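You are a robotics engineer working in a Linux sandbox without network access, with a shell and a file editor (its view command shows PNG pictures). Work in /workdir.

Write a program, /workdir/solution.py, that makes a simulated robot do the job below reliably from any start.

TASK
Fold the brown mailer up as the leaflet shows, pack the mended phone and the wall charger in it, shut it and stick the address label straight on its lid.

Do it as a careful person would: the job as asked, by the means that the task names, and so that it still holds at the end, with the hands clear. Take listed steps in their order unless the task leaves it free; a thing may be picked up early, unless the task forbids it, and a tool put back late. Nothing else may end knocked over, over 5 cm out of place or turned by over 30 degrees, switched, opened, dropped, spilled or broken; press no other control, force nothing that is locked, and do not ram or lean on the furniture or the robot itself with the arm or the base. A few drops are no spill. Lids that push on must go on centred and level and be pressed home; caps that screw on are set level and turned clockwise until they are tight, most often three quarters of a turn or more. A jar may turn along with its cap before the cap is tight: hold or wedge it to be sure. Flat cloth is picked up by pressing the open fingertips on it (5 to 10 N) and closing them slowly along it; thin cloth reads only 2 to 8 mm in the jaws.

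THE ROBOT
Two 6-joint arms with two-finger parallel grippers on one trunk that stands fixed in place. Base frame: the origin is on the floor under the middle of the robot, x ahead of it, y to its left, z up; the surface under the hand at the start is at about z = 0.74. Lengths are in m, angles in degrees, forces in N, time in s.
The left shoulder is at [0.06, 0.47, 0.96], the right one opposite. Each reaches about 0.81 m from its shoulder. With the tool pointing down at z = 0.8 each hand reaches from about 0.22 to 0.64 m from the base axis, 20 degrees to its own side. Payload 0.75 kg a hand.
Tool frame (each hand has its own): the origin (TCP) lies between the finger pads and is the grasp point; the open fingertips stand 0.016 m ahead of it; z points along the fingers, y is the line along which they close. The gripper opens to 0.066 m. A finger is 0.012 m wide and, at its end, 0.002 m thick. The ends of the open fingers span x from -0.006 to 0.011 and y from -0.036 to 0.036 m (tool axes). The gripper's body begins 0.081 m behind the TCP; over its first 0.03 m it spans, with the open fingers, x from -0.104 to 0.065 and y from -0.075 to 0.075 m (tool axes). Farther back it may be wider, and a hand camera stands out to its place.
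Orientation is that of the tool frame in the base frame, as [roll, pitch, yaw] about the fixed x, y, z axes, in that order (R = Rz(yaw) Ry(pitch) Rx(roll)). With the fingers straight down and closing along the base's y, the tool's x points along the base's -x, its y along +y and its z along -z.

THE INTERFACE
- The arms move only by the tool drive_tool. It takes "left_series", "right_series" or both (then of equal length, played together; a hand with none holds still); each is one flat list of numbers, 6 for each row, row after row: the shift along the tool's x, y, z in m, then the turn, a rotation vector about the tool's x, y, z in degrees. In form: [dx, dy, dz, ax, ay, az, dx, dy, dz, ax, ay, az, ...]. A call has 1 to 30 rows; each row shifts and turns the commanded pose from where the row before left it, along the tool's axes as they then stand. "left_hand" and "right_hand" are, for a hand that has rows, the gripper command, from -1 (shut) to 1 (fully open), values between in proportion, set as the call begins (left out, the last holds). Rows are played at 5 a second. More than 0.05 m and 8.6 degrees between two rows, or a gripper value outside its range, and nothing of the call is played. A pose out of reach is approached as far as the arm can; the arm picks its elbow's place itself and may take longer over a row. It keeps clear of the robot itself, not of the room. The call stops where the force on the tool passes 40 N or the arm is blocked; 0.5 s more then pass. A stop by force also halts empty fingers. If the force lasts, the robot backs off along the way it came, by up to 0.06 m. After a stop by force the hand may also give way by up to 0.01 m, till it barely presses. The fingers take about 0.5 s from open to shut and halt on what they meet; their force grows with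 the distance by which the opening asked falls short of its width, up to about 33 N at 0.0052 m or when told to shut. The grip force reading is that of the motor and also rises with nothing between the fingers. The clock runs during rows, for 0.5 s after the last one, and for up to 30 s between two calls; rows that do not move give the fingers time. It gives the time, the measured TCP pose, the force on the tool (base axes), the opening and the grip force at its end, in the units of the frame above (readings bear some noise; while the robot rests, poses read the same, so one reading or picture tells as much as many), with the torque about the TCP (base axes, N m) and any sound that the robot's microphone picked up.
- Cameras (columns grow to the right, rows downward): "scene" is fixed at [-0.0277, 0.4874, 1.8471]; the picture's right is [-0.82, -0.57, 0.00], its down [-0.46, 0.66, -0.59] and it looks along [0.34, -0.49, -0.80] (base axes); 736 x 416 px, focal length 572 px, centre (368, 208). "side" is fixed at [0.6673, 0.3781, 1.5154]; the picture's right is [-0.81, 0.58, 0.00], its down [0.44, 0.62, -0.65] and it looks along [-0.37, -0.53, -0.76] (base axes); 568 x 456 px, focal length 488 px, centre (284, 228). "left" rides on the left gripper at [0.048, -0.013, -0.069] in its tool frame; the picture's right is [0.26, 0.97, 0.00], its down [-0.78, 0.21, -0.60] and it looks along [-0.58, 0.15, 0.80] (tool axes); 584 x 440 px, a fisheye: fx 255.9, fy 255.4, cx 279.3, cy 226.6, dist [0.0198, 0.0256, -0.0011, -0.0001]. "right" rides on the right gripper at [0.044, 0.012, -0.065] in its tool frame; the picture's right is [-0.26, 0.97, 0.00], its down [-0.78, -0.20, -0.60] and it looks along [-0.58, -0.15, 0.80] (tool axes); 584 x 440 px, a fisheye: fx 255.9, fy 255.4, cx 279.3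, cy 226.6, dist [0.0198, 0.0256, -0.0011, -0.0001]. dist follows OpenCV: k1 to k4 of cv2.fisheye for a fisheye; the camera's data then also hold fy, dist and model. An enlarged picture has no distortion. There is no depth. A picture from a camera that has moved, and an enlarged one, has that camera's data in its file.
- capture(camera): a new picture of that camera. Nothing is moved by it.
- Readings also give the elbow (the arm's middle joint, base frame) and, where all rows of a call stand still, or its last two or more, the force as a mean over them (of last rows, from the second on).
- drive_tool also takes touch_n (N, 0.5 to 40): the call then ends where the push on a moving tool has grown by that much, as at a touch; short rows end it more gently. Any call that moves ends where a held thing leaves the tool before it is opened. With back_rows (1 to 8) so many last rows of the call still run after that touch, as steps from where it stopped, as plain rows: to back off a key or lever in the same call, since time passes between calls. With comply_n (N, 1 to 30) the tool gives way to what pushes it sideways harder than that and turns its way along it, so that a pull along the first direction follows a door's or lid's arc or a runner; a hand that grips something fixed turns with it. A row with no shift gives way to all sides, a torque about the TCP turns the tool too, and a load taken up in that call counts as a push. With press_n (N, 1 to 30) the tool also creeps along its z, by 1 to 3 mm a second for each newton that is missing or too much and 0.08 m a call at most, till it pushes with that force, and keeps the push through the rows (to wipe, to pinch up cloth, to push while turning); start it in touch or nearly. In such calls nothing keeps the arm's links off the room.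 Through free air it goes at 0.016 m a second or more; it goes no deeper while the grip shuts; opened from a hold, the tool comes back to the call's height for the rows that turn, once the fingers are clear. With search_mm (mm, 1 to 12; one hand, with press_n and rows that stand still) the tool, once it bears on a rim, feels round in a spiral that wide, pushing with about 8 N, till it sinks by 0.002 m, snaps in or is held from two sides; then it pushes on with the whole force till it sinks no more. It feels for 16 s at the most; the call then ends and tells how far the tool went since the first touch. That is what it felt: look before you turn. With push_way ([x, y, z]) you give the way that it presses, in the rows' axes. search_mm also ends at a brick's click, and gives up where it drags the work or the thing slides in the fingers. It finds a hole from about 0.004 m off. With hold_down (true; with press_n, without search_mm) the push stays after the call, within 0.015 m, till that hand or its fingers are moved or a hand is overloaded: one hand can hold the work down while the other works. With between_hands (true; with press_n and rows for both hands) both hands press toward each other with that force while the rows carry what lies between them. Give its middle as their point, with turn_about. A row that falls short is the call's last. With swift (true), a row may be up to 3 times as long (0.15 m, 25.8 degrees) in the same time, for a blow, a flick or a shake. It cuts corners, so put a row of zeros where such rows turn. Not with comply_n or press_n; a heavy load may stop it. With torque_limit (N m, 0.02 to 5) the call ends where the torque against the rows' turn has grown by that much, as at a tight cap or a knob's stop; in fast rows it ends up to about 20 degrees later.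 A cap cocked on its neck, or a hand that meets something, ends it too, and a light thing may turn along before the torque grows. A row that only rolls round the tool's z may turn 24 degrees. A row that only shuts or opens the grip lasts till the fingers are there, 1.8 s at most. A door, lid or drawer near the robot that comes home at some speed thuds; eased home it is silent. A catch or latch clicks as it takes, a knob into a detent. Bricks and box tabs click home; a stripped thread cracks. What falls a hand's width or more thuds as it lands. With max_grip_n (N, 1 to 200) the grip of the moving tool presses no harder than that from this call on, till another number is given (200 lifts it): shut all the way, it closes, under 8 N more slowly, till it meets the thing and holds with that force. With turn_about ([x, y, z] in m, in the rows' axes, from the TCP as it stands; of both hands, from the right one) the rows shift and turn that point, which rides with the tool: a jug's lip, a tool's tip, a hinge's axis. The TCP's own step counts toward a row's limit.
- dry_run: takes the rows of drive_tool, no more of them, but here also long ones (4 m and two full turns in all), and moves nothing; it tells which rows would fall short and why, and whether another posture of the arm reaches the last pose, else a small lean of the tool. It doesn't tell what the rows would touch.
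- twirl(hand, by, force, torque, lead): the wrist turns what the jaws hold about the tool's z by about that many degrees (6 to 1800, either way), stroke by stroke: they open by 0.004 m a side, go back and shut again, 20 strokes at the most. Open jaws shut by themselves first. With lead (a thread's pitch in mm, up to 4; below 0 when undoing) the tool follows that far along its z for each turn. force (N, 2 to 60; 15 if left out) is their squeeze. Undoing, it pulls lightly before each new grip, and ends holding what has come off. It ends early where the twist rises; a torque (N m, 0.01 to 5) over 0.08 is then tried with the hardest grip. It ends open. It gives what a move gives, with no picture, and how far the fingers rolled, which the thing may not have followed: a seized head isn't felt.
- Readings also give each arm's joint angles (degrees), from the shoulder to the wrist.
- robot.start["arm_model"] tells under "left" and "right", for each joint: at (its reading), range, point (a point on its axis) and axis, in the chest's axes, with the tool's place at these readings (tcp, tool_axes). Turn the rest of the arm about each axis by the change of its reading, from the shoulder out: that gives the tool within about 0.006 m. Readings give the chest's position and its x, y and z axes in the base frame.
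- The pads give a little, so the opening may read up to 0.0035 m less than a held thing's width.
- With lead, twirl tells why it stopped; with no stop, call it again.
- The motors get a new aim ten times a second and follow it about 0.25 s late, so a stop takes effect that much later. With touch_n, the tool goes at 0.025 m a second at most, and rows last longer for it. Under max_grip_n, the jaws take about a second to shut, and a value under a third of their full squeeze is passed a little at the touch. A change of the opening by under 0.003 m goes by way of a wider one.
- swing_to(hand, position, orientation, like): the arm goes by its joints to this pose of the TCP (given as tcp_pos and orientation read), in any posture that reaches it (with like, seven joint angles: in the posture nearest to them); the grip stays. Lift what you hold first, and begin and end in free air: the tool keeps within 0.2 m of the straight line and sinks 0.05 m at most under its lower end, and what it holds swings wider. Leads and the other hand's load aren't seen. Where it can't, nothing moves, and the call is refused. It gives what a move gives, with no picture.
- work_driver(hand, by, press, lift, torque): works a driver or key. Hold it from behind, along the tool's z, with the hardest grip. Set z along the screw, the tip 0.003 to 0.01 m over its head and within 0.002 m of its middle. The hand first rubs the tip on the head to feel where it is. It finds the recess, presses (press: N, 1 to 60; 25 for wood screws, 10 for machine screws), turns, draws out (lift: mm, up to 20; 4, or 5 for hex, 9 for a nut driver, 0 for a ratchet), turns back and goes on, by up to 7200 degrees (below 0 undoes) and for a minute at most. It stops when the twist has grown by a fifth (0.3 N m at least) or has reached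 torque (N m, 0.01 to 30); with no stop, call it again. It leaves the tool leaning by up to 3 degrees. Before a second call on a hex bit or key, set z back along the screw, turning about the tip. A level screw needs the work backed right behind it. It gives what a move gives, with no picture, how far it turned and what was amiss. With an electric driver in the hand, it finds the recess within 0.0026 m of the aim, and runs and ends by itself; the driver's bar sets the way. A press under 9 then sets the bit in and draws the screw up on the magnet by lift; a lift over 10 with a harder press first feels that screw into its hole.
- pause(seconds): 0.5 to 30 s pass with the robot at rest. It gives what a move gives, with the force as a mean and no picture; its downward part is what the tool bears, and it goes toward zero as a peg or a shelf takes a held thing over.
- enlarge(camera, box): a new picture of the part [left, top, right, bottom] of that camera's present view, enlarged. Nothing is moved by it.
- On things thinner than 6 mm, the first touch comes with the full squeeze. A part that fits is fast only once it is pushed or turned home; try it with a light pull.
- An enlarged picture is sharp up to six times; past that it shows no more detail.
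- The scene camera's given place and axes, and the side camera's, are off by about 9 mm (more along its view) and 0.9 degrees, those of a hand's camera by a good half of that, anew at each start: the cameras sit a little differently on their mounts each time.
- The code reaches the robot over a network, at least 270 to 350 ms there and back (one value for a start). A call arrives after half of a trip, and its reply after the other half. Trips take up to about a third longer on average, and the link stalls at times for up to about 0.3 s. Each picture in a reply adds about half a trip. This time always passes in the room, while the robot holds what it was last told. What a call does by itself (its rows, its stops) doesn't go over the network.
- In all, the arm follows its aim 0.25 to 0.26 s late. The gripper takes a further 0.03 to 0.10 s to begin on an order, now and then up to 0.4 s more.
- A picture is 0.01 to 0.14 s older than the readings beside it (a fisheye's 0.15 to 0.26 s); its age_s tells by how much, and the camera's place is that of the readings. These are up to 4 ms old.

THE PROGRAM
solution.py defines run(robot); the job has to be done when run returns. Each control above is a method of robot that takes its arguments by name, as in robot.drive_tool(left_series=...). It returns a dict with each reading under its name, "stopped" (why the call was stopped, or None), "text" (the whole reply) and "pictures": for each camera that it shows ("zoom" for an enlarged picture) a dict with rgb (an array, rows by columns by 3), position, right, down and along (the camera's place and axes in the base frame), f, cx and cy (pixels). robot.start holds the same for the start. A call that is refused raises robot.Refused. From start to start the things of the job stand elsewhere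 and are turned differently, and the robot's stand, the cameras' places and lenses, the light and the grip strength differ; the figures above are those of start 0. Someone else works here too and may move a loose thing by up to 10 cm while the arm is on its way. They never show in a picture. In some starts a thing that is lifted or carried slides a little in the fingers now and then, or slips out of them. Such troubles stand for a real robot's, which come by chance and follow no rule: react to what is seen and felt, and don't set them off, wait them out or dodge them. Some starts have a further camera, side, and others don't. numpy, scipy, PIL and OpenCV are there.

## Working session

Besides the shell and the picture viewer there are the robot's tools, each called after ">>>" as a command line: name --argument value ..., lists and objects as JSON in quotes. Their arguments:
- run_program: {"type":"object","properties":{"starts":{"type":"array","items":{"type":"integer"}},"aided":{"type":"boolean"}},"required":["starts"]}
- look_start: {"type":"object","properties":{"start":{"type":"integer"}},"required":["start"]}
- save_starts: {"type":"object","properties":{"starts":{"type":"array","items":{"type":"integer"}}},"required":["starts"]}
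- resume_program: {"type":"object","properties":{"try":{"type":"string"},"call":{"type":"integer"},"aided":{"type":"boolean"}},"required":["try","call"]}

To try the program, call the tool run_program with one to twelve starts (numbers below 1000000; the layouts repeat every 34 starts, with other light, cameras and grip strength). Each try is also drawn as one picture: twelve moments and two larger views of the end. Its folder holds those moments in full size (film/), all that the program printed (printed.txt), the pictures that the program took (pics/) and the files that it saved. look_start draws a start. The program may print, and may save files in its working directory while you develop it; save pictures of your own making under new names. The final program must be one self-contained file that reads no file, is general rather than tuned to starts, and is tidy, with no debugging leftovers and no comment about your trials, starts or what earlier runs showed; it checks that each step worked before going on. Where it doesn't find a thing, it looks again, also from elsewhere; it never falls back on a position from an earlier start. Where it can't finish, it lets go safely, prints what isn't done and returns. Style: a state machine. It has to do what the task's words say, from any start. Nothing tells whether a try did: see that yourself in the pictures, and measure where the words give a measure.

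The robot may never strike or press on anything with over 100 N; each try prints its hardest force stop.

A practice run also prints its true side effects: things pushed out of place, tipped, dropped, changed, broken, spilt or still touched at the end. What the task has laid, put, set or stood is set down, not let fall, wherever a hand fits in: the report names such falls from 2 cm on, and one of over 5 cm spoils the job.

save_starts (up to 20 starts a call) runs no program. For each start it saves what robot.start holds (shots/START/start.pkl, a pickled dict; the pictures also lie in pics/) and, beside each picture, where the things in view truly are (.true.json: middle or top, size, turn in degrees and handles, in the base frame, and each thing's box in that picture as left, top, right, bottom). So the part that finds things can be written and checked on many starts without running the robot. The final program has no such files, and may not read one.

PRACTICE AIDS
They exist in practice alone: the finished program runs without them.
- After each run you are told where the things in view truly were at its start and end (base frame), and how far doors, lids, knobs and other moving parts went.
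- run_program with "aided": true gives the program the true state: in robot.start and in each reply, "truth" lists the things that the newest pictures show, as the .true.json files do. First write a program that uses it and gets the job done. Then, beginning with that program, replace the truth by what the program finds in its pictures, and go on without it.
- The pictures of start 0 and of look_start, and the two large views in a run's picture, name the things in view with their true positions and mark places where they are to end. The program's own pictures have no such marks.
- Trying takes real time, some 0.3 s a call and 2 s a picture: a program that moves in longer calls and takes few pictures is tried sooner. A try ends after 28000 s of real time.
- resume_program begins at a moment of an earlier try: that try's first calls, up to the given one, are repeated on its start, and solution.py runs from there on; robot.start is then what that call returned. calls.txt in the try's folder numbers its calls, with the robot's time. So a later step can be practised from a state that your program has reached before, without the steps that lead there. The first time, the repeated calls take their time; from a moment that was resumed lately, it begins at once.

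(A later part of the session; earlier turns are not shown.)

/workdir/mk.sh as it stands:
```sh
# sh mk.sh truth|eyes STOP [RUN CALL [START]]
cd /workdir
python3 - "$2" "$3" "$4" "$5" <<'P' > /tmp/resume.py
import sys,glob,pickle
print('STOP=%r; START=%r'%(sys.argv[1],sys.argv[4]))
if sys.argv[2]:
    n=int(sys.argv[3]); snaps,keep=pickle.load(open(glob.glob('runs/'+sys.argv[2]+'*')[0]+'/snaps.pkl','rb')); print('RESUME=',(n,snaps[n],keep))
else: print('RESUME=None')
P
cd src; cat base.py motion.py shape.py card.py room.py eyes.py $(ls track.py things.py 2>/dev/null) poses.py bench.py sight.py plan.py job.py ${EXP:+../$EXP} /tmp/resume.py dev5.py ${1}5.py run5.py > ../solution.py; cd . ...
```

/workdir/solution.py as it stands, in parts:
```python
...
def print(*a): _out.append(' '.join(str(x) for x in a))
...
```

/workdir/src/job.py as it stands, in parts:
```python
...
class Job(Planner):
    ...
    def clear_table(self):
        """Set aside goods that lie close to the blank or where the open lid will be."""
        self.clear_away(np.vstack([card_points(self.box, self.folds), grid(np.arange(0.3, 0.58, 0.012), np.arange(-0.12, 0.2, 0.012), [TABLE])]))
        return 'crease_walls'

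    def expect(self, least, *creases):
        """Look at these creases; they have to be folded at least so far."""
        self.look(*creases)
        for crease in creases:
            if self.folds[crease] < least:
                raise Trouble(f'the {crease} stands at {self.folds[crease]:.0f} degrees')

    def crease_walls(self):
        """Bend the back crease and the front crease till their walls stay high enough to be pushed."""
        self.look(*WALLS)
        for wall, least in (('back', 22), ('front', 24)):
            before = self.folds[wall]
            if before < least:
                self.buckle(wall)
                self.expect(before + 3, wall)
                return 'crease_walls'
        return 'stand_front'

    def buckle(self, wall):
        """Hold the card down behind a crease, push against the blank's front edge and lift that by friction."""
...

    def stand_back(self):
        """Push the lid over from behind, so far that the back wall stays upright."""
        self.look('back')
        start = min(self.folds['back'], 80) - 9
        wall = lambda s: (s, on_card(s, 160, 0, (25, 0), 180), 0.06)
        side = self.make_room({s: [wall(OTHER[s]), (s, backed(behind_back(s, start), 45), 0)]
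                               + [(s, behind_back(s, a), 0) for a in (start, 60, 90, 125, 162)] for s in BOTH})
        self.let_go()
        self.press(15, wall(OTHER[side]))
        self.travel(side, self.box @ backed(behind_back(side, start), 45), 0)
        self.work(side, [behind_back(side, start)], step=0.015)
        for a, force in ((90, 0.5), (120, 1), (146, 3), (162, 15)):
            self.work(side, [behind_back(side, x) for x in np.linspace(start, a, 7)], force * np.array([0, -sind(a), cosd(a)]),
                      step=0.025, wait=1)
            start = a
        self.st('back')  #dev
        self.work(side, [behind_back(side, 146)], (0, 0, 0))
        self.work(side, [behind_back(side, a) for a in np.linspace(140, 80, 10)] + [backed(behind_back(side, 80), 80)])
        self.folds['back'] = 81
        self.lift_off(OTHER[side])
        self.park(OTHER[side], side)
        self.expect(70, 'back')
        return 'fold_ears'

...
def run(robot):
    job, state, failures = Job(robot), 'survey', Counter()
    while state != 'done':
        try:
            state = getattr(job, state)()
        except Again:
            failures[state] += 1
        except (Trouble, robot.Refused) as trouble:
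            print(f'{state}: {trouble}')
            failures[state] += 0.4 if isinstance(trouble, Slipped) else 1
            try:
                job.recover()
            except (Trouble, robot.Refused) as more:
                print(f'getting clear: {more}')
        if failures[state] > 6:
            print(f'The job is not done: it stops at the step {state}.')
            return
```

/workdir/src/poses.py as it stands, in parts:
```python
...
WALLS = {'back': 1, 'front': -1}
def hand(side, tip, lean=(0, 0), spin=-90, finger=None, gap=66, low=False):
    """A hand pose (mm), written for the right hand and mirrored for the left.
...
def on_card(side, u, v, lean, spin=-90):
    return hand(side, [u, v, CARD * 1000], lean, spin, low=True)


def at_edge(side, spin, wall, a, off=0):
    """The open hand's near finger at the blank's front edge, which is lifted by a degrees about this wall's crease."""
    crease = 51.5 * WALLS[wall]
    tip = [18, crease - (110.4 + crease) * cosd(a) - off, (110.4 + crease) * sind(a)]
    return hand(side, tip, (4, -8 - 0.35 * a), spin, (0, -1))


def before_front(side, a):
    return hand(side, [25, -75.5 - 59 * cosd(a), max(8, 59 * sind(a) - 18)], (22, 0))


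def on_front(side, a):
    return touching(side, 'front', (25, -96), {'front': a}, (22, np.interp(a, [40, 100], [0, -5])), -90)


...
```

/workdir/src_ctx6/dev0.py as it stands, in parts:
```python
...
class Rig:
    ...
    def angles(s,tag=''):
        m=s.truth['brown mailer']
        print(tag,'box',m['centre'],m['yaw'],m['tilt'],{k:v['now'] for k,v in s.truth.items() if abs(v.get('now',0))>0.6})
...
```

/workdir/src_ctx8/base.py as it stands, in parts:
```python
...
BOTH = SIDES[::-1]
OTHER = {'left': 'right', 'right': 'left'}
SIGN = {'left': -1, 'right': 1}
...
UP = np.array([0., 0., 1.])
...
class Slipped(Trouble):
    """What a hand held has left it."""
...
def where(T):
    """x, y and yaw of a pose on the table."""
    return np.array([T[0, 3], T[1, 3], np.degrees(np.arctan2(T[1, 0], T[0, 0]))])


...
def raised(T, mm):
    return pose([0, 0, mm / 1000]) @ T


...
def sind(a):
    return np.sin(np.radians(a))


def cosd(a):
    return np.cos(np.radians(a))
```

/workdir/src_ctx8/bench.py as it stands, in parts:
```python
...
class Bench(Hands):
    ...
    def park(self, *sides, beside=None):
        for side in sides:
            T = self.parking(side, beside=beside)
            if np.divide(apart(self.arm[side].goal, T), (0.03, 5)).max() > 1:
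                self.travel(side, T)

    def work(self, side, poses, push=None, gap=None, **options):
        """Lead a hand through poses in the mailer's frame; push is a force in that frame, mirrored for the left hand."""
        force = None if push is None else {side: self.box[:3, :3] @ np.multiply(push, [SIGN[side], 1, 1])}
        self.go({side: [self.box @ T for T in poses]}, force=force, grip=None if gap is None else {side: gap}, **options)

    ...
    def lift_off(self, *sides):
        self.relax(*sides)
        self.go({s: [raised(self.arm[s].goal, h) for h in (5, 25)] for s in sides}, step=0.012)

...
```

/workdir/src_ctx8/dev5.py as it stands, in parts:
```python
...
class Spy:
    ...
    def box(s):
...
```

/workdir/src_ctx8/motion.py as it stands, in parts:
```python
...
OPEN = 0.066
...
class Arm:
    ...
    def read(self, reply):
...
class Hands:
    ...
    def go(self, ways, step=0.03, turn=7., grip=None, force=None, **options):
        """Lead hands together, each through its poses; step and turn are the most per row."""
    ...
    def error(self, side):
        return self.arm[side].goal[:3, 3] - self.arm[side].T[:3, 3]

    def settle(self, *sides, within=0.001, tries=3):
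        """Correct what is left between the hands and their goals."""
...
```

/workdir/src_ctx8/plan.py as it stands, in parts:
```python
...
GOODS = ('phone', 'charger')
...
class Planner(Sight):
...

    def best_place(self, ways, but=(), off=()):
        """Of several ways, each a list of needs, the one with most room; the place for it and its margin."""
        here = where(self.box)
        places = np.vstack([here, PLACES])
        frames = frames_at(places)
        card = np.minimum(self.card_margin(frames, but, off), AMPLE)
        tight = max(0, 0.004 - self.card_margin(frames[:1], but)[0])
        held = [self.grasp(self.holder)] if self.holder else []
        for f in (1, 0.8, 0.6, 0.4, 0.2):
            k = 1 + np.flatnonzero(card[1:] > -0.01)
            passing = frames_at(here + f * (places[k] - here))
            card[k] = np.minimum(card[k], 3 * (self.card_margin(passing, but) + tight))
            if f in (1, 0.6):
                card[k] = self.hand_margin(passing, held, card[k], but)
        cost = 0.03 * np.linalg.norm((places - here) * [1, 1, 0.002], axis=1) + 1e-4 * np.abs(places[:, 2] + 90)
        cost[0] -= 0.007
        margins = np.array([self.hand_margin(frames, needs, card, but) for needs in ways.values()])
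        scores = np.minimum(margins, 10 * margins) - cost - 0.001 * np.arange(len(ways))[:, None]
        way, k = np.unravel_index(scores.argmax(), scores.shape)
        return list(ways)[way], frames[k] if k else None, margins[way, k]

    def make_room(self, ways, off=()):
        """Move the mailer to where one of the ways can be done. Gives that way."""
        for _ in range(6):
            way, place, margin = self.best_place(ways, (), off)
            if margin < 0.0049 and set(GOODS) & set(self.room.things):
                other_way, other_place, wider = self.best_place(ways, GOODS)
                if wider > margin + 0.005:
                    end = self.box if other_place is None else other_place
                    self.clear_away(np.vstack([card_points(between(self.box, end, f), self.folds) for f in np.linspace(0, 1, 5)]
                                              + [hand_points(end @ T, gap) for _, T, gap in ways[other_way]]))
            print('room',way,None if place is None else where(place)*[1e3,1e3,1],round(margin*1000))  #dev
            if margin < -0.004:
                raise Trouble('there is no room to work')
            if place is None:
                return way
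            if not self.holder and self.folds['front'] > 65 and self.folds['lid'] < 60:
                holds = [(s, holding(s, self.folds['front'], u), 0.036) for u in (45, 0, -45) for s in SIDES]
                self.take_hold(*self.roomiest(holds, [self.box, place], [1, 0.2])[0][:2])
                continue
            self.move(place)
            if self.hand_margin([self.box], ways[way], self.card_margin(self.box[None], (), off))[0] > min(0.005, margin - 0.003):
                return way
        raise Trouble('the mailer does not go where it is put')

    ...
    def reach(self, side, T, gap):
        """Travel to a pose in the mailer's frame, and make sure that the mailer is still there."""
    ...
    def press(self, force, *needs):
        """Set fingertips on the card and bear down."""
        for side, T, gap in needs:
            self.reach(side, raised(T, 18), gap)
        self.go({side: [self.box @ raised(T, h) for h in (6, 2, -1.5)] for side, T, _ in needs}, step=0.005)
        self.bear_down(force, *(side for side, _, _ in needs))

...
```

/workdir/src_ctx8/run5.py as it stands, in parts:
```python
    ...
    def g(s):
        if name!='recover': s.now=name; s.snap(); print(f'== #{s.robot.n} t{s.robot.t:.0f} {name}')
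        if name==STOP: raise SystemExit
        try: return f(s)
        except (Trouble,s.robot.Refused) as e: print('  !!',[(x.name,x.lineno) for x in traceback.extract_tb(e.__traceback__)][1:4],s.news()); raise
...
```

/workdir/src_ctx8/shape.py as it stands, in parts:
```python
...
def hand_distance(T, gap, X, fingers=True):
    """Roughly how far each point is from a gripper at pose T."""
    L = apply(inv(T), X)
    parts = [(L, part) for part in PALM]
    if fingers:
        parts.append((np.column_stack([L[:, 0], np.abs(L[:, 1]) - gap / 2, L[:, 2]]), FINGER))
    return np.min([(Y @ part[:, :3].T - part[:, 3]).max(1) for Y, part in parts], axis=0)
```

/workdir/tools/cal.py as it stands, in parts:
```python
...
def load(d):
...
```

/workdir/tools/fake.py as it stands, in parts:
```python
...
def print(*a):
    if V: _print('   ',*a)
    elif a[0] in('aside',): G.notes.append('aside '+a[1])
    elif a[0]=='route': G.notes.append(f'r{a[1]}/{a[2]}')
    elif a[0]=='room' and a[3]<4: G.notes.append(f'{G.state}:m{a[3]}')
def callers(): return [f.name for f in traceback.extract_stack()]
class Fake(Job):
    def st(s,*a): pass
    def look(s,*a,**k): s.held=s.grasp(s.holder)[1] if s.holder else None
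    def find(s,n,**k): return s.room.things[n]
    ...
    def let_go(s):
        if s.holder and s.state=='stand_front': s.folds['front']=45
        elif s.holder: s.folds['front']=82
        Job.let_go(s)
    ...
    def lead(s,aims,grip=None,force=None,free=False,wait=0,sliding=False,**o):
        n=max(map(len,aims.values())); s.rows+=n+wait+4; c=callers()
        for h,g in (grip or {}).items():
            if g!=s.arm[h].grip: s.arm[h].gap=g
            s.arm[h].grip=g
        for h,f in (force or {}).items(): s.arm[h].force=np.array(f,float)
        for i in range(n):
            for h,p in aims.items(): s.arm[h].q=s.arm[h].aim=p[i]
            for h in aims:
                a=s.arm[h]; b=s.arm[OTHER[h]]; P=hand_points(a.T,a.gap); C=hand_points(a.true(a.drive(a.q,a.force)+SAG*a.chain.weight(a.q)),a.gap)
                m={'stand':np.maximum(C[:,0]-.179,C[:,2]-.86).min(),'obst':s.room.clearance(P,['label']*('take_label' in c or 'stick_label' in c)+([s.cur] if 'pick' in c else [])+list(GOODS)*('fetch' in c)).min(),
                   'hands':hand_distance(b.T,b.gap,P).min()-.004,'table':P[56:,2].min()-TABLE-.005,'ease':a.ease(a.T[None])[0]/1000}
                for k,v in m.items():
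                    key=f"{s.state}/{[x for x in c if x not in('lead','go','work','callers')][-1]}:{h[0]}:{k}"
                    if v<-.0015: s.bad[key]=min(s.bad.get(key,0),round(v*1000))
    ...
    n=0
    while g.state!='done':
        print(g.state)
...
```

```bash
cd /workdir; python3 - <<'E'
import pickle,numpy as np
np.set_printoptions(precision=1,suppress=True,linewidth=200)
for k,n in ((12,175),(5,164),(5,282)):
    log=pickle.load(open(f'runs/075_start{k}/log.pkl','rb'))[0]
    for m,c,a,r in log:
        if n-1<=m<=n: print(k,m,r['right_force'],r['left_force'],r['right_joint angles'],r['left_joint angles'], np.array(a.get('right_series',[0]*6)).reshape(-1,6)[0]*[1e3,1e3,1e3,1,1,1])
E
grep -n "def stand_front" -A14 solution.py | sed -n 12,15p; ls runs/075_start5; sed -n 160,166p runs/075_start5/calls.txt | cut -c1-250
```

```text
12 174 [-0.2, -4.0, 19.4] [-17.0, 14.0, 3.8] [40.9, 49.5, 0.0, 74.8, 22.8, 55.4, 23.6] [70.3, 54.2, 0.0, 59.4, -14.5, 59.2, -19.3] [ 5.3  3.5  2.2 -0.   0.7 -0.3]
12 175 [2.8, 2.3, -0.2] [-2.8, 9.8, 1.5] [40.8, 49.4, 0.0, 74.6, 23.2, 55.3, 23.6] [70.2, 54.2, 0.0, 59.4, -15.1, 59.7, -19.5] [ 5.3  3.4  2.3  0.   0.7 -0.3]
5 163 [6.4, -6.6, 19.0] [-19.8, 13.7, 10.1] [45.9, 48.8, 0.0, 76.0, 30.2, 42.2, 52.5] [60.7, 37.5, 0.0, 95.4, -4.5, 38.2, -53.3] [ 8.9  0.9  2.5  0.2  0.7 -0.3]
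5 164 [0.0, -0.2, 1.3] [-1.7, 2.9, 0.2] [46.0, 48.6, 0.0, 75.9, 30.6, 42.3, 52.3] [60.8, 36.9, 0.0, 96.6, -6.4, 36.8, -51.9] [ 0.4  0.   0.1  0.   0.  -0. ]
5 281 [-2.6, -0.9, 17.6] [1.7, -1.3, 2.2] [51.3, 37.9, 0.0, 98.0, 7.3, 22.3, 79.2] [48.6, 33.2, 0.0, 107.2, 34.5, 39.2, -11.9] [0. 0. 0. 0. 0. 0.]
5 282 [0.6, 2.0, 2.9] [1.8, -2.9, 0.2] [51.3, 37.9, 0.0, 98.0, 7.4, 22.0, 79.1] [48.6, 34.7, 0.0, 106.0, 35.9, 39.4, -13.9] [ 0.4  0.   0.   0.   0.  -0. ]
1564-        self.settle(side, within=0.002)
1565-        for a in (a for a in (60, 90, 120, 140, 150, 155) if a > start):
1566-            push = 2.5 * self.box[:3, :3] @ [0, sind(a), cosd(a)]
1567-            self.go({side: [self.box @ on_front(side, x) for x in np.linspace(start, a, 4)[1:]]}, step=0.012,
calls.txt
film
film.png
log.pkl
out.txt
pics
printed.txt
snaps.pkl
solution.py
160 274.1 s drive_tool
161 275.6 s drive_tool
162 277.2 s drive_tool
163 278.7 s drive_tool
164 280.1 s drive_tool
165 281.1 s swing_to
166 282.1 s swing_to
```

```bash
cd /workdir; python3 - <<'E'
s=open('src/job.py').read()
a=s.index('    def crease_walls(self):'); b=s.index('    def stand_back(self):')
s=s[:a]+'''    def buckle(self, wall, least):
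        """Hold the card down behind a wall's crease, push against it from the front and lift it by friction."""
        self.look(wall)
        start = max(self.folds[wall], 0)
        if start >= least:
            return
        spot, push, lift, most = (100, 7, 1.7, 66) if wall == 'back' else (30, 10, 2.5, 58)
        behind = lambda s: (OTHER[s], on_card(OTHER[s], -8, spot, (24, 25)), 0)
        side, spin = self.make_room({(s, spin): [behind(s)] + [(s, at_edge(s, spin, wall, a, 5), OPEN) for a in (0, 30, most)]
                                     for spin in (0, 180) for s in BOTH}, across=True)
        other, down = OTHER[side], 3 * (start < 4)
        at = lambda a, off=0: raised(at_edge(side, spin, wall, a, off), -min(start, 12))

        def bend(angles, share=1., down=0.):
            a = angles[-1]
            force = share * self.box[:3, :3] @ [0, push * cosd(a) + lift * sind(a), min(a / 12, 1) * lift * cosd(a) - push * sind(a) - down]
            self.go({side: [self.box @ at(a) for a in angles]}, step=0.008, force={side: force, other: -force * [0.7, 0.7, 0] - 14 * UP})
            self.st(f'bend{a:.0f}', side)  #dev
            if self.error(side) @ self.box[:3, 1] < -0.03:
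                raise Slipped('the finger has slipped off the edge')
        self.let_go()
        self.park(side)
        self.press(14, behind(side))
        self.reach(side, raised(at(start, 8), 66 if wall == 'back' else 25), OPEN)
        self.work(side, [raised(at(start, 8), 6)], step=0.012)
        self.settle(side, within=0.0015)
        self.work(side, [at(start, 5)], (0, 0, -down), step=0.002)
        self.st('landed')  #dev
        for share in (0.5, 1):
            bend([start] * 3, share, down)
        steps = [start] + [a for a in (20, 40, most) if a > start]
        for a, b in zip(steps, steps[1:]):
            bend(np.linspace(a, b, 5)[1:])
        bend([50, 40, 30], 0.4)
        bend([26, 22], 0)
        self.work(side, [at(22, 12), raised(at(22, 12), 70)], step=0.015)
        self.folds[wall] = 25
        self.lift_off(other)
        self.park(other, side)
        self.expect(min(start + 3, least), wall)
        raise Again

    def stand_front(self):
        """Push the front wall over, with the floor held down, so far that it stays upright."""
        self.buckle('front', 17)
        start = self.folds['front']
        floor = lambda s: (s, on_card(s, 50, 32, (22, 0)), 0)
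        side = self.make_room({s: [floor(OTHER[s]), (s, before_front(s, start, 12), 0), (s, on_front(s, 155), 0)] for s in BOTH})
        other = OTHER[side]
        self.let_go()
        self.park(side)
        self.press(16, floor(other))
        self.reach(side, raised(before_front(side, start, 12), 45), 0)
        self.work(side, [before_front(side, start, 12)], step=0.015)
        self.settle(side, within=0.002)
        for a in (a for a in (start + 1, 40, 60, 90, 120, 140, 150, 155) if a > start):
            push = self.box[:3, :3] @ (np.array([0, min(2.5 / sind(a) + 1.5, 8), 0]) if a < 70 else 2.5 * np.array([0, sind(a), cosd(a)]))
            poses = [before_front(side, x) if x < 65 else on_front(side, x) for x in np.linspace(start, a, 4)[1:]]
            self.go({side: [self.box @ T for T in poses]}, step=0.012, force={side: push, other: -16 * UP - push * [0.4, 0.4, 0]})
            if a<95: self.st('push',side)  #dev
            start = a
        self.st('front')  #dev
        self.go({side: [self.box @ on_front(side, a) for a in np.linspace(155, 70, 8)]}, force={side: np.zeros(3), other: -16 * UP})
        self.work(side, [raised(on_front(side, 70), 40)])
        self.folds['front'] = 80
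        self.lift_off(other)
        self.park(other, side)
        self.expect(72, 'front')
        return 'stand_back'

'''+s[b:]
s=s.replace('''        self.look('back')
        start = min(self.folds['back'], 80) - 9''','''        self.buckle('back', 21)
        start = min(self.folds['back'], 80) - 9''')
s=s.replace("        return 'crease_walls'\n\n    def expect","        return 'stand_front'\n\n    def expect")
open('src/job.py','w').write(s)
s=open('src/poses.py').read()
a=s.index('def at_edge('); b=s.index('def on_front')
s=s[:a]+'''def at_edge(side, spin, wall, a, off=0):
    """The open hand's near finger at the edge of the panel before this wall's crease, which is lifted by a degrees."""
    r = 104.5 if wall == 'back' else 59
    return hand(side, [18, 51.5 * WALLS[wall] - r * cosd(a) - off, r * sind(a)], (4, -12 - 0.2 * a), spin, (0, -1))


def before_front(side, a, off=0):
    """Shut fingers whose flank meets the front wall's edge."""
    return hand(side, [25, -61 - 59 * cosd(a) - off, max(6, 59 * sind(a) - 15)], (22, -5))


'''+s[b:]
s=s.replace("(22, np.interp(a, [40, 100], [0, -5]))","(22, -5)")
open('src/poses.py','w').write(s)
s=open('src/plan.py').read()
s=s.replace("def best_place(self, ways, but=(), off=()):","def best_place(self, ways, but=(), off=(), across=False):")
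s=s.replace('''        scores = np.minimum(margins, 10''','''        if across:
            margins = np.minimum(margins, [0.001 * (25 - SIGN[side] * (places[:, 2] + 90)).clip(1) for side, _ in ways])
        scores = np.minimum(margins, 10''')
s=s.replace('''    def make_room(self, ways, off=()):
        """Move the mailer to where one of the ways can be done. Gives that way."""''','''    def make_room(self, ways, off=(), across=False):
        """Move the mailer to where one of the ways can be done. Gives that way.

        across: the hand is to push across its arm, which is soft that way, rather than along it."""''')
s=s.replace("self.best_place(ways, (), off)","self.best_place(ways, (), off, across)").replace("self.best_place(ways, GOODS)","self.best_place(ways, GOODS, (), across)")
open('src/plan.py','w').write(s)
s=open('src/run5.py').read(); s=s.replace('crease_walls ',''); open('src/run5.py','w').write(s)
s=open('tools/fake.py').read()
s=s.replace("if s.holder and s.state=='stand_front': s.folds['front']=45\n        elif s.holder","if s.holder").replace("            n+=1\n            if n>6","            n+=1\n            if n>9")
s=s.replace("    elif a[0]=='room' and a[3]<4:","    elif a[0]=='room' and 'buckle' in callers(): G.notes.append(f'{a[1]}{(where(G.box) if a[2] is None else a[2])[2]:.0f}/{a[3]}')\n    elif a[0]=='room' and a[3]<4:")
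s=s.replace("while g.state!='done':","while g.state!=os.environ.get('END','done'):").replace("hand_distance(b.T,b.gap,P).min()-.004","hand_distance(b.T,b.gap,P).min()-float(os.environ.get('HM',.004))")
open('tools/fake.py','w').write(s)
E
export OMP_NUM_THREADS=1 END=fold_ears HM=.015; (timeout 500 python3 tools/fake.py 12 0 25 9 1 2 &  timeout 500 python3 tools/fake.py 5 24 30 17 3 4; wait) | cut -c1-330
```

```text
5 208s cpu9 ["('right', 0)-95/7", "('right', 0)-85/9", "('right', 0)-80/5"] {'stand_front/stand_front:r:hands': -9, 'stand_front/stand_front:l:hands': -10}
12 207s cpu13 ["('left', 0)-95/6", "('left', 0)-95/16", "('left', 0)-100/14"] {'stand_front/stand_front:r:hands': -9, 'stand_front/stand_front:l:hands': -10}
24 258s cpu14 ['aside phone', 'fetch charger', 'aside charger', "('right', 0)-75/10", "('right', 0)-85/16", "('right', 0)-85/16"] {'stand_front/stand_front:r:hands': -9, 'stand_front/stand_front:l:hands': -10}
0 207s cpu13 ["('left', 0)-95/15", "('left', 0)-95/16", "('left', 0)-95/16"] {'stand_front/stand_front:r:hands': -9, 'stand_front/stand_front:l:hands': -10}
25 239s cpu11 ['aside charger', "('right', 0)-55/0", "('right', 0)-75/10", "('right', 0)-75/10"] {'stand_front/stand_front:r:hands': -9, 'stand_front/stand_front:l:hands': -10}
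30 205s cpu12 ["('left', 0)-115/1", "('right', 0)-85/11", "('left', 0)-105/10"] {'stand_front/buckle:l:stand': -2, 'stand_front/stand_front:l:hands': -9, 'stand_front/stand_front:r:hands': -10}
9 187s cpu10 ["('left', 180)-130/1", "('left', 0)-105/10", "('left', 0)-130/1"] {'stand_front/stand_front:l:hands': -9, 'stand_front/stand_front:r:hands': -10}
17 208s cpu11 ["('right', 0)-90/11", "('right', 0)-80/13", "('right', 0)-80/13"] {'stand_front/stand_front:r:hands': -9, 'stand_front/stand_front:l:hands': -10}
1 262s cpu21 ['aside charger', "('left', 0)-105/3", 'aside phone', "('left', 0)-95/16", "('left', 0)-95/11"] {'stand_front/stand_front:r:hands': -9, 'stand_front/stand_front:l:hands': -10}
3 249s cpu20 ['aside phone', "('left', 0)-115/1", "('right', 0)-90/6", 'aside phone', "('left', 0)-105/8", "('left', 0)-105/8"] {'stand_front/buckle:l:stand': -2, 'stand_front/stand_front:l:hands': -9, 'stand_front/stand_front:r:hands': -10}
2 204s cpu12 ['aside phone', "('right', 0)-55/1", "('left', 0)-100/14", "('right', 0)-50/1", "FAIL stand_back [('stand_back', 128), ('work', 85), ('go', 190), ('along', 142)] Trouble('the left hand cannot reach [ 0.323 -0.06   0.915]')"] {'stand_front/stand_front:r:hands': -9, 'stand_front/stand_front:l:hands': -10}
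4 235s cpu14 ['aside charger', 'aside phone', "('right', 0)-85/16", "('right', 0)-85/16", "('right', 0)-85/16"] {'stand_front/stand_front:r:hands': -9, 'stand_front/stand_front:l:hands': -10}
```

```bash
cd /workdir; sed -i "s/on_card(s, 50, 32, (22, 0)), 0)/on_card(s, 54, 30, (28, 0)), 0)/; s/for a in (start, 60, 90, 125, 162)\] for s in BOTH/for a in (start, 60, 80, 95, 110, 125, 162)] for s in BOTH/" src/job.py; export OMP_NUM_THREADS=1 END=fold_ears HM=.012; (timeout 500 python3 tools/fake.py 2 &  timeout 500 python3 tools/fake.py 9; wait) | cut -c1-330; sed -i 's/if failures\[state\] > 6:/if failures[state] > 6 - 2 * (STOP != "done"):  #dev\n            return  #dev\n        if failures[state] > 6:/' src/job.py; sh mk.sh truth fold_wings
```

```text
2 227s cpu13 ['aside phone', "('right', 0)-55/1", "('left', 0)-100/14", "('right', 0)-50/1"] {}
9 259s cpu19 ["('left', 180)-130/1", 'stand_front:m0', 'stand_front:m0', "('left', 0)-95/10", "('left', 0)-125/0", 'aside phone'] {}
```

>>> run_program --starts '[12,25,9,0]' --aided true

```text
start 12: the program ran to its end; ended at 811 s after 595 calls; force stops 0; side effects: none; picture: runs/076_start12/film.png
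truly, at the start (base frame, m): brown mailer middle [0.332, -0.066, 0.741], turned -85.0 degrees; mended phone middle [0.288, -0.341, 0.748], turned -37.0 degrees; brown mailer inside top [0.336, -0.066, 0.743], turned -85.0 degrees; wall charger middle [0.555, -0.262, 0.749], turned -54.0 degrees; address label middle [0.515, 0.187, 0.815], turned -56.0 degrees; brown mailer left outer wall middle [0.321, 0.051, 0.741], turned to -0.0 degrees (shut 90.0, open 0.0); brown mailer left wall top middle [0.318, 0.084, 0.741], turned to -0.0 degrees (shut 90.0, open 0.0); brown mailer left back ear middle [0.401, 0.048, 0.741], turned to 0.0 degrees (shut 90.0, open 0.0); brown mailer left inner wall middle [0.315, 0.116, 0.741], turned to -0.0 degrees (shut 90.0, open 0.0); brown mailer left front ear middle [0.243, 0.034, 0.741], turned to -0.0 degrees (shut 90.0, open 0.0); brown mailer left lid wing middle [0.483, 0.046, 0.741], turned to 0.0 degrees (shut 90.0, open 0.0); brown mailer back wall middle [0.412, -0.059, 0.741], turned to -0.0 degrees (shut 90.0, open 0.0); brown mailer front wall middle [0.251, -0.073, 0.741], turned to 0.0 degrees (shut 90.0, open 0.0); brown mailer right inner wall middle [0.348, -0.248, 0.741], turned to -0.0 degrees (shut 90.0, open 0.0); brown mailer right wall top middle [0.345, -0.217, 0.741], turned to -0.0 degrees (shut 90.0, open 0.0); brown mailer right outer wall middle [0.342, -0.184, 0.741], turned to -0.0 degrees (shut 90.0, open 0.0)
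truly, at the end (base frame, m): brown mailer middle [0.331, -0.059, 0.742], turned -94.0 degrees; mended phone middle [0.288, -0.341, 0.748], turned -37.0 degrees; brown mailer inside top [0.335, -0.06, 0.743], turned -94.0 degrees; wall charger middle [0.555, -0.262, 0.749], turned -54.0 degrees; address label middle [0.515, 0.187, 0.815], turned -56.0 degrees; brown mailer right inner wall middle [0.318, -0.242, 0.742], turned to -0.0 degrees (shut 90.0, open 0.0); brown mailer left inner wall middle [0.345, 0.123, 0.742], turned to -0.0 degrees (shut 90.0, open 0.0); brown mailer right wall top middle [0.32, -0.21, 0.742], turned to 0.2 degrees (shut 90.0, open 0.0); brown mailer left wall top middle [0.342, 0.091, 0.742], turned to 0.2 degrees (shut 90.0, open 0.0); brown mailer right outer wall middle [0.323, -0.177, 0.742], turned to 0.0 degrees (shut 90.0, open 0.0); brown mailer left outer wall middle [0.34, 0.058, 0.742], turned to 0.0 degrees (shut 90.0, open 0.0); brown mailer left front ear middle [0.26, 0.054, 0.742], turned to 0.3 degrees (shut 90.0, open 0.0); brown mailer right front ear middle [0.244, -0.161, 0.742], turned to 0.2 degrees (shut 90.0, open 0.0); brown mailer right back ear middle [0.403, -0.172, 0.742], turned to 0.4 degrees (shut 90.0, open 0.0); black plug middle [0.261, 0.322, 0.746], turned 180.0 degrees; brown mailer left back ear middle [0.419, 0.042, 0.742], turned to 0.2 degrees (shut 90.0, open 0.0)
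truly, parts that move: brown mailer left outer wall turns from 90 (shut) to 0 (open) degrees: -0 at the start, -0 to 0.2 on the way, 0 at the end; brown mailer left wall top turns from 90 (shut) to 0 (open) degrees: -0 at the start, -0 to 0.3 on the way, 0.2 at the end; brown mailer left back ear turns from 90 (shut) to 0 (open) degrees: 0 at the start, 0 to 0.2 on the way, 0.2 at the end; brown mailer left inner wall turns from 90 (shut) to 0 (open) degrees: -0 at the start, -0 to -0 on the way, -0 at the end; brown mailer left front ear turns from 90 (shut) to 0 (open) degrees: -0 at the start, -0 to 0.4 on the way, 0.3 at the end; brown mailer left lid wing turns from 90 (shut) to 0 (open) degrees: 0 at the start, 0 to 0.4 on the way, 0.4 at the end; brown mailer back wall turns from 90 (shut) to 0 (open) degrees: -0 at the start, -0.1 to 0.2 on the way, -0 at the end; brown mailer front wall turns from 90 (shut) to 0 (open) degrees: 0 at the start, 0 to 0.2 on the way, 0 at the end

start 25: the program ran to its end; ended at 620 s after 405 calls; force stops 1, the hardest at 40 N; side effects: none; picture: runs/076_start25/film.png
truly, at the start (base frame, m): brown mailer middle [0.326, 0.076, 0.741], turned -74.0 degrees; mended phone middle [0.239, -0.21, 0.748], turned -55.0 degrees; brown mailer inside top [0.33, 0.077, 0.743], turned -74.0 degrees; wall charger middle [0.514, -0.084, 0.749], turned -16.0 degrees; address label middle [0.391, 0.346, 0.815], turned -95.0 degrees; brown mailer right wall top middle [0.368, -0.069, 0.741], turned to -0.0 degrees (shut 90.0, open 0.0); brown mailer right inner wall middle [0.377, -0.1, 0.741], turned to -0.0 degrees (shut 90.0, open 0.0); brown mailer right outer wall middle [0.359, -0.038, 0.741],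 turned to -0.0 degrees (shut 90.0, open 0.0); brown mailer right front ear middle [0.28, -0.05, 0.741], turned to -0.0 degrees (shut 90.0, open 0.0); brown mailer right back ear middle [0.432, -0.005, 0.741], turned to 0.0 degrees (shut 90.0, open 0.0); label feeder middle [0.437, 0.342, 0.777], turned -95.0 degrees; brown mailer front wall middle [0.248, 0.053, 0.741], turned to 0.0 degrees (shut 90.0, open 0.0); brown mailer left back ear middle [0.372, 0.201, 0.742], turned to 0.0 degrees (shut 90.0, open 0.0); brown mailer left lid wing middle [0.452, 0.215, 0.742], turned to 0.0 degrees (shut 90.0, open 0.0); brown mailer left wall top middle [0.283, 0.22, 0.742], turned to -0.0 degrees (shut 90.0, open 0.0); brown mailer left inner wall middle [0.274, 0.251, 0.742], turned to -0.0 degrees (shut 90.0, open 0.0)
truly, at the end (base frame, m): brown mailer middle [0.363, -0.022, 0.742], turned -42.0 degrees; mended phone middle [0.239, -0.21, 0.748], turned -55.0 degrees; brown mailer inside top [0.366, -0.019, 0.743], turned -42.0 degrees; wall charger middle [0.327, -0.283, 0.749], turned 178.0 degrees; address label middle [0.391, 0.346, 0.815], turned -95.0 degrees; brown mailer left lid wing middle [0.397, 0.163, 0.746], turned to 0.9 degrees (shut 90.0, open 0.0); brown mailer left back ear middle [0.336, 0.109, 0.742], turned to 0.3 degrees (shut 90.0, open 0.0); brown mailer right front ear middle [0.403, -0.138, 0.769], turned to -8.3 degrees (shut 90.0, open 0.0); brown mailer left inner wall middle [0.227, 0.099, 0.742], turned to -0.4 degrees (shut 90.0, open 0.0); brown mailer left wall top middle [0.251, 0.078, 0.742], turned to -0.3 degrees (shut 90.0, open 0.0); brown mailer left outer wall middle [0.275, 0.056, 0.742], turned to 0.4 degrees (shut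 90.0, open 0.0); brown mailer front wall middle [0.325, -0.065, 0.77], turned to 79.7 degrees (shut 90.0, open 0.0); label feeder middle [0.437, 0.342, 0.777], turned -95.0 degrees; brown mailer left front ear middle [0.243, 0.004, 0.769], turned to -8.3 degrees (shut 90.0, open 0.0); brown mailer lid middle [0.47, 0.097, 0.746], turned to 5.2 degrees (shut 90.0, open 0.0); brown mailer back wall middle [0.417, 0.038, 0.742], turned to -0.0 degrees (shut 90.0, open 0.0)
truly, parts that move: brown mailer right wall top turns from 90 (shut) to 0 (open) degrees: -0 at the start, -0 to 0.6 on the way, 0.4 at the end; brown mailer right inner wall turns from 90 (shut) to 0 (open) degrees: -0 at the start, -0 to -0 on the way, -0 at the end; brown mailer right outer wall turns from 90 (shut) to 0 (open) degrees: -0 at the start, -0.5 to 0.3 on the way, 0 at the end; brown mailer right front ear turns from 90 (shut) to 0 (open) degrees: -0 at the start, -22 to 0.2 on the way, -8.3 at the end; brown mailer right back ear turns from 90 (shut) to 0 (open) degrees: 0 at the start, 0 to 0.4 on the way, 0.4 at the end; brown mailer front wall turns from 90 (shut) to 0 (open) degrees: 0 at the start, 0 to 145.2 on the way, 79.7 at the end; brown mailer left back ear turns from 90 (shut) to 0 (open) degrees: 0 at the start, 0 to 0.3 on the way, 0.3 at the end; brown mailer left lid wing turns from 90 (shut) to 0 (open) degrees: 0 at the start, 0 to 1 on the way, 0.9 at the end

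start 9: the program ran to its end; ended at 388 s after 260 calls; force stops 0; side effects: none; picture: runs/076_start9/film.png
truly, at the start (base frame, m): brown mailer middle [0.317, -0.05, 0.741], turned -101.0 degrees; mended phone middle [0.291, -0.351, 0.748], turned 130.0 degrees; brown mailer inside top [0.321, -0.051, 0.743], turned -101.0 degrees; wall charger middle [0.452, -0.292, 0.749], turned 128.0 degrees; address label middle [0.407, 0.222, 0.815], turned -101.0 degrees; brown mailer left front ear middle [0.26, 0.071, 0.741], turned to -0.0 degrees (shut 90.0, open 0.0); brown mailer left outer wall middle [0.34, 0.066, 0.741], turned to -0.0 degrees (shut 90.0, open 0.0); brown mailer front wall middle [0.238, -0.035, 0.741], turned to 0.0 degrees (shut 90.0, open 0.0); brown mailer left wall top middle [0.347, 0.098, 0.741], turned to -0.0 degrees (shut 90.0, open 0.0); brown mailer left inner wall middle [0.353, 0.129, 0.741], turned to -0.0 degrees (shut 90.0, open 0.0); brown mailer right inner wall middle [0.282, -0.23, 0.741], turned to -0.0 degrees (shut 90.0, open 0.0); brown mailer left back ear middle [0.416, 0.04, 0.741], turned to 0.0 degrees (shut 90.0, open 0.0); brown mailer back wall middle [0.397, -0.066, 0.741], turned to -0.0 degrees (shut 90.0, open 0.0); brown mailer right back ear middle [0.374, -0.171, 0.741], turned to 0.0 degrees (shut 90.0, open 0.0); brown mailer right lid wing middle [0.456, -0.178, 0.741], turned to 0.0 degrees (shut 90.0, open 0.0); brown mailer right wall top middle [0.288, -0.198, 0.741], turned to -0.0 degrees (shut 90.0, open 0.0)
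truly, at the end (base frame, m): brown mailer middle [0.32, -0.042, 0.742], turned -133.0 degrees; mended phone middle [0.291, -0.351, 0.748], turned 130.0 degrees; brown mailer inside top [0.322, -0.045, 0.743], turned -133.0 degrees; wall charger middle [0.452, -0.292, 0.749], turned 128.0 degrees; address label middle [0.407, 0.222, 0.815], turned -101.0 degrees; brown mailer right lid wing middle [0.37, -0.223, 0.742], turned to 0.0 degrees (shut 90.0, open 0.0); brown mailer left front ear middle [0.334, 0.091, 0.742], turned to 0.0 degrees (shut 90.0, open 0.0); brown mailer right back ear middle [0.305, -0.175, 0.742], turned to 0.1 degrees (shut 90.0, open 0.0); label feeder middle [0.452, 0.213, 0.777], turned -101.0 degrees; brown mailer right inner wall middle [0.195, -0.176, 0.742], turned to -0.0 degrees (shut 90.0, open 0.0); brown mailer right wall top middle [0.217, -0.152, 0.742], turned to 0.1 degrees (shut 90.0, open 0.0); brown mailer left wall top middle [0.422, 0.069, 0.742], turned to -0.1 degrees (shut 90.0, open 0.0); brown mailer right outer wall middle [0.239, -0.128, 0.742], turned to 0.2 degrees (shut 90.0, open 0.0); brown mailer left inner wall middle [0.444, 0.092, 0.742], turned to -0.1 degrees (shut 90.0, open 0.0); brown mailer left outer wall middle [0.4, 0.045, 0.742], turned to 0.1 degrees (shut 90.0, open 0.0); black plug middle [0.211, 0.322, 0.746], turned 180.0 degrees
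truly, parts that move: brown mailer left front ear turns from 90 (shut) to 0 (open) degrees: -0 at the start, -0 to 0.1 on the way, 0 at the end; brown mailer left outer wall turns from 90 (shut) to 0 (open) degrees: -0 at the start, -0 to 0.2 on the way, 0.1 at the end; brown mailer front wall turns from 90 (shut) to 0 (open) degrees: 0 at the start, 0 to 13.5 on the way, 0.1 at the end; brown mailer left wall top turns from 90 (shut) to 0 (open) degrees: -0 at the start, -0.1 to -0 on the way, -0.1 at the end; brown mailer left inner wall turns from 90 (shut) to 0 (open) degrees: -0 at the start, -0.1 to -0 on the way, -0.1 at the end; brown mailer right inner wall turns from 90 (shut) to 0 (open) degrees: -0 at the start, -0 to -0 on the way, -0 at the end; brown mailer left back ear turns from 90 (shut) to 0 (open) degrees: 0 at the start, 0 to 0.3 on the way, 0.3 at the end; brown mailer back wall turns from 90 (shut) to 0 (open) degrees: -0 at the start, -0 to 0.2 on the way, 0 at the end

start 0: the program ran to its end; ended at 409 s after 291 calls; force stops 5, the hardest at 40 N; side effects: none; picture: runs/076_start0/film.png
truly, at the start (base frame, m): brown mailer middle [0.319, -0.069, 0.741], turned -73.0 degrees; mended phone middle [0.405, -0.342, 0.748], turned 44.0 degrees; brown mailer inside top [0.322, -0.068, 0.743], turned -73.0 degrees; wall charger middle [0.541, -0.329, 0.749], turned -3.0 degrees; address label middle [0.442, 0.202, 0.815], turned -89.0 degrees; brown mailer left back ear middle [0.362, 0.057, 0.741], turned to 0.0 degrees (shut 90.0, open 0.0); brown mailer left outer wall middle [0.283, 0.043, 0.741], turned to -0.0 degrees (shut 90.0, open 0.0); brown mailer left wall top middle [0.273, 0.075, 0.741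], turned to -0.0 degrees (shut 90.0, open 0.0); brown mailer left inner wall middle [0.264, 0.105, 0.741], turned to -0.0 degrees (shut 90.0, open 0.0); brown mailer left lid wing middle [0.442, 0.073, 0.741], turned to 0.0 degrees (shut 90.0, open 0.0); brown mailer back wall middle [0.396, -0.045, 0.741], turned to -0.0 degrees (shut 90.0, open 0.0); brown mailer left front ear middle [0.21, 0.009, 0.741], turned to -0.0 degrees (shut 90.0, open 0.0); brown mailer lid middle [0.472, -0.021, 0.741], turned to -0.0 degrees (shut 90.0, open 0.0); label feeder middle [0.488, 0.203, 0.777], turned -89.0 degrees; brown mailer front wall middle [0.242, -0.093, 0.741], turned to 0.0 degrees (shut 90.0, open 0.0); brown mailer tuck flap middle [0.544, 0.002, 0.741], turned to -0.0 degrees (shut 90.0, open 0.0)
truly, at the end (base frame, m): brown mailer middle [0.389, -0.083, 0.742], turned -102.0 degrees; mended phone middle [0.405, -0.342, 0.748], turned 44.0 degrees; brown mailer inside top [0.393, -0.084, 0.743], turned -102.0 degrees; wall charger middle [0.541, -0.329, 0.749], turned -3.0 degrees; address label middle [0.442, 0.202, 0.815], turned -89.0 degrees; brown mailer right inner wall middle [0.353, -0.262, 0.743], turned to 0.0 degrees (shut 90.0, open 0.0); brown mailer right wall top middle [0.359, -0.231, 0.742], turned to 0.2 degrees (shut 90.0, open 0.0); brown mailer left front ear middle [0.333, 0.038, 0.742], turned to 0.4 degrees (shut 90.0, open 0.0); brown mailer right outer wall middle [0.366, -0.198, 0.742], turned to 0.8 degrees (shut 90.0, open 0.0); brown mailer right front ear middle [0.29, -0.172, 0.742], turned to 0.6 degrees (shut 90.0, open 0.0); brown mailer left inner wall middle [0.426, 0.096, 0.742], turned to -0.1 degrees (shut 90.0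, open 0.0); brown mailer left wall top middle [0.419, 0.065, 0.742], turned to -0.1 degrees (shut 90.0, open 0.0); brown mailer left outer wall middle [0.413, 0.033, 0.742], turned to 0.5 degrees (shut 90.0, open 0.0); label feeder middle [0.488, 0.203, 0.777], turned -89.0 degrees; black plug middle [0.261, 0.322, 0.746], turned 180.0 degrees; brown mailer right back ear middle [0.446, -0.204, 0.742], turned to 0.8 degrees (shut 90.0, open 0.0)
truly, parts that move: brown mailer left back ear turns from 90 (shut) to 0 (open) degrees: 0 at the start, 0 to 0.7 on the way, 0.6 at the end; brown mailer left outer wall turns from 90 (shut) to 0 (open) degrees: -0 at the start, -0 to 0.6 on the way, 0.5 at the end; brown mailer left wall top turns from 90 (shut) to 0 (open) degrees: -0 at the start, -0.3 to 0.4 on the way, -0.1 at the end; brown mailer left inner wall turns from 90 (shut) to 0 (open) degrees: -0 at the start, -0.3 to -0 on the way, -0.1 at the end; brown mailer left lid wing turns from 90 (shut) to 0 (open) degrees: 0 at the start, 0 to 0.1 on the way, 0.1 at the end; brown mailer back wall turns from 90 (shut) to 0 (open) degrees: -0 at the start, -0 to 0.2 on the way, 0.1 at the end; brown mailer left front ear turns from 90 (shut) to 0 (open) degrees: -0 at the start, -0 to 0.4 on the way, 0.4 at the end; brown mailer lid turns from 90 (shut) to 0 (open) degrees: -0 at the start, -0.2 to -0 on the way, -0.1 at the end
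```

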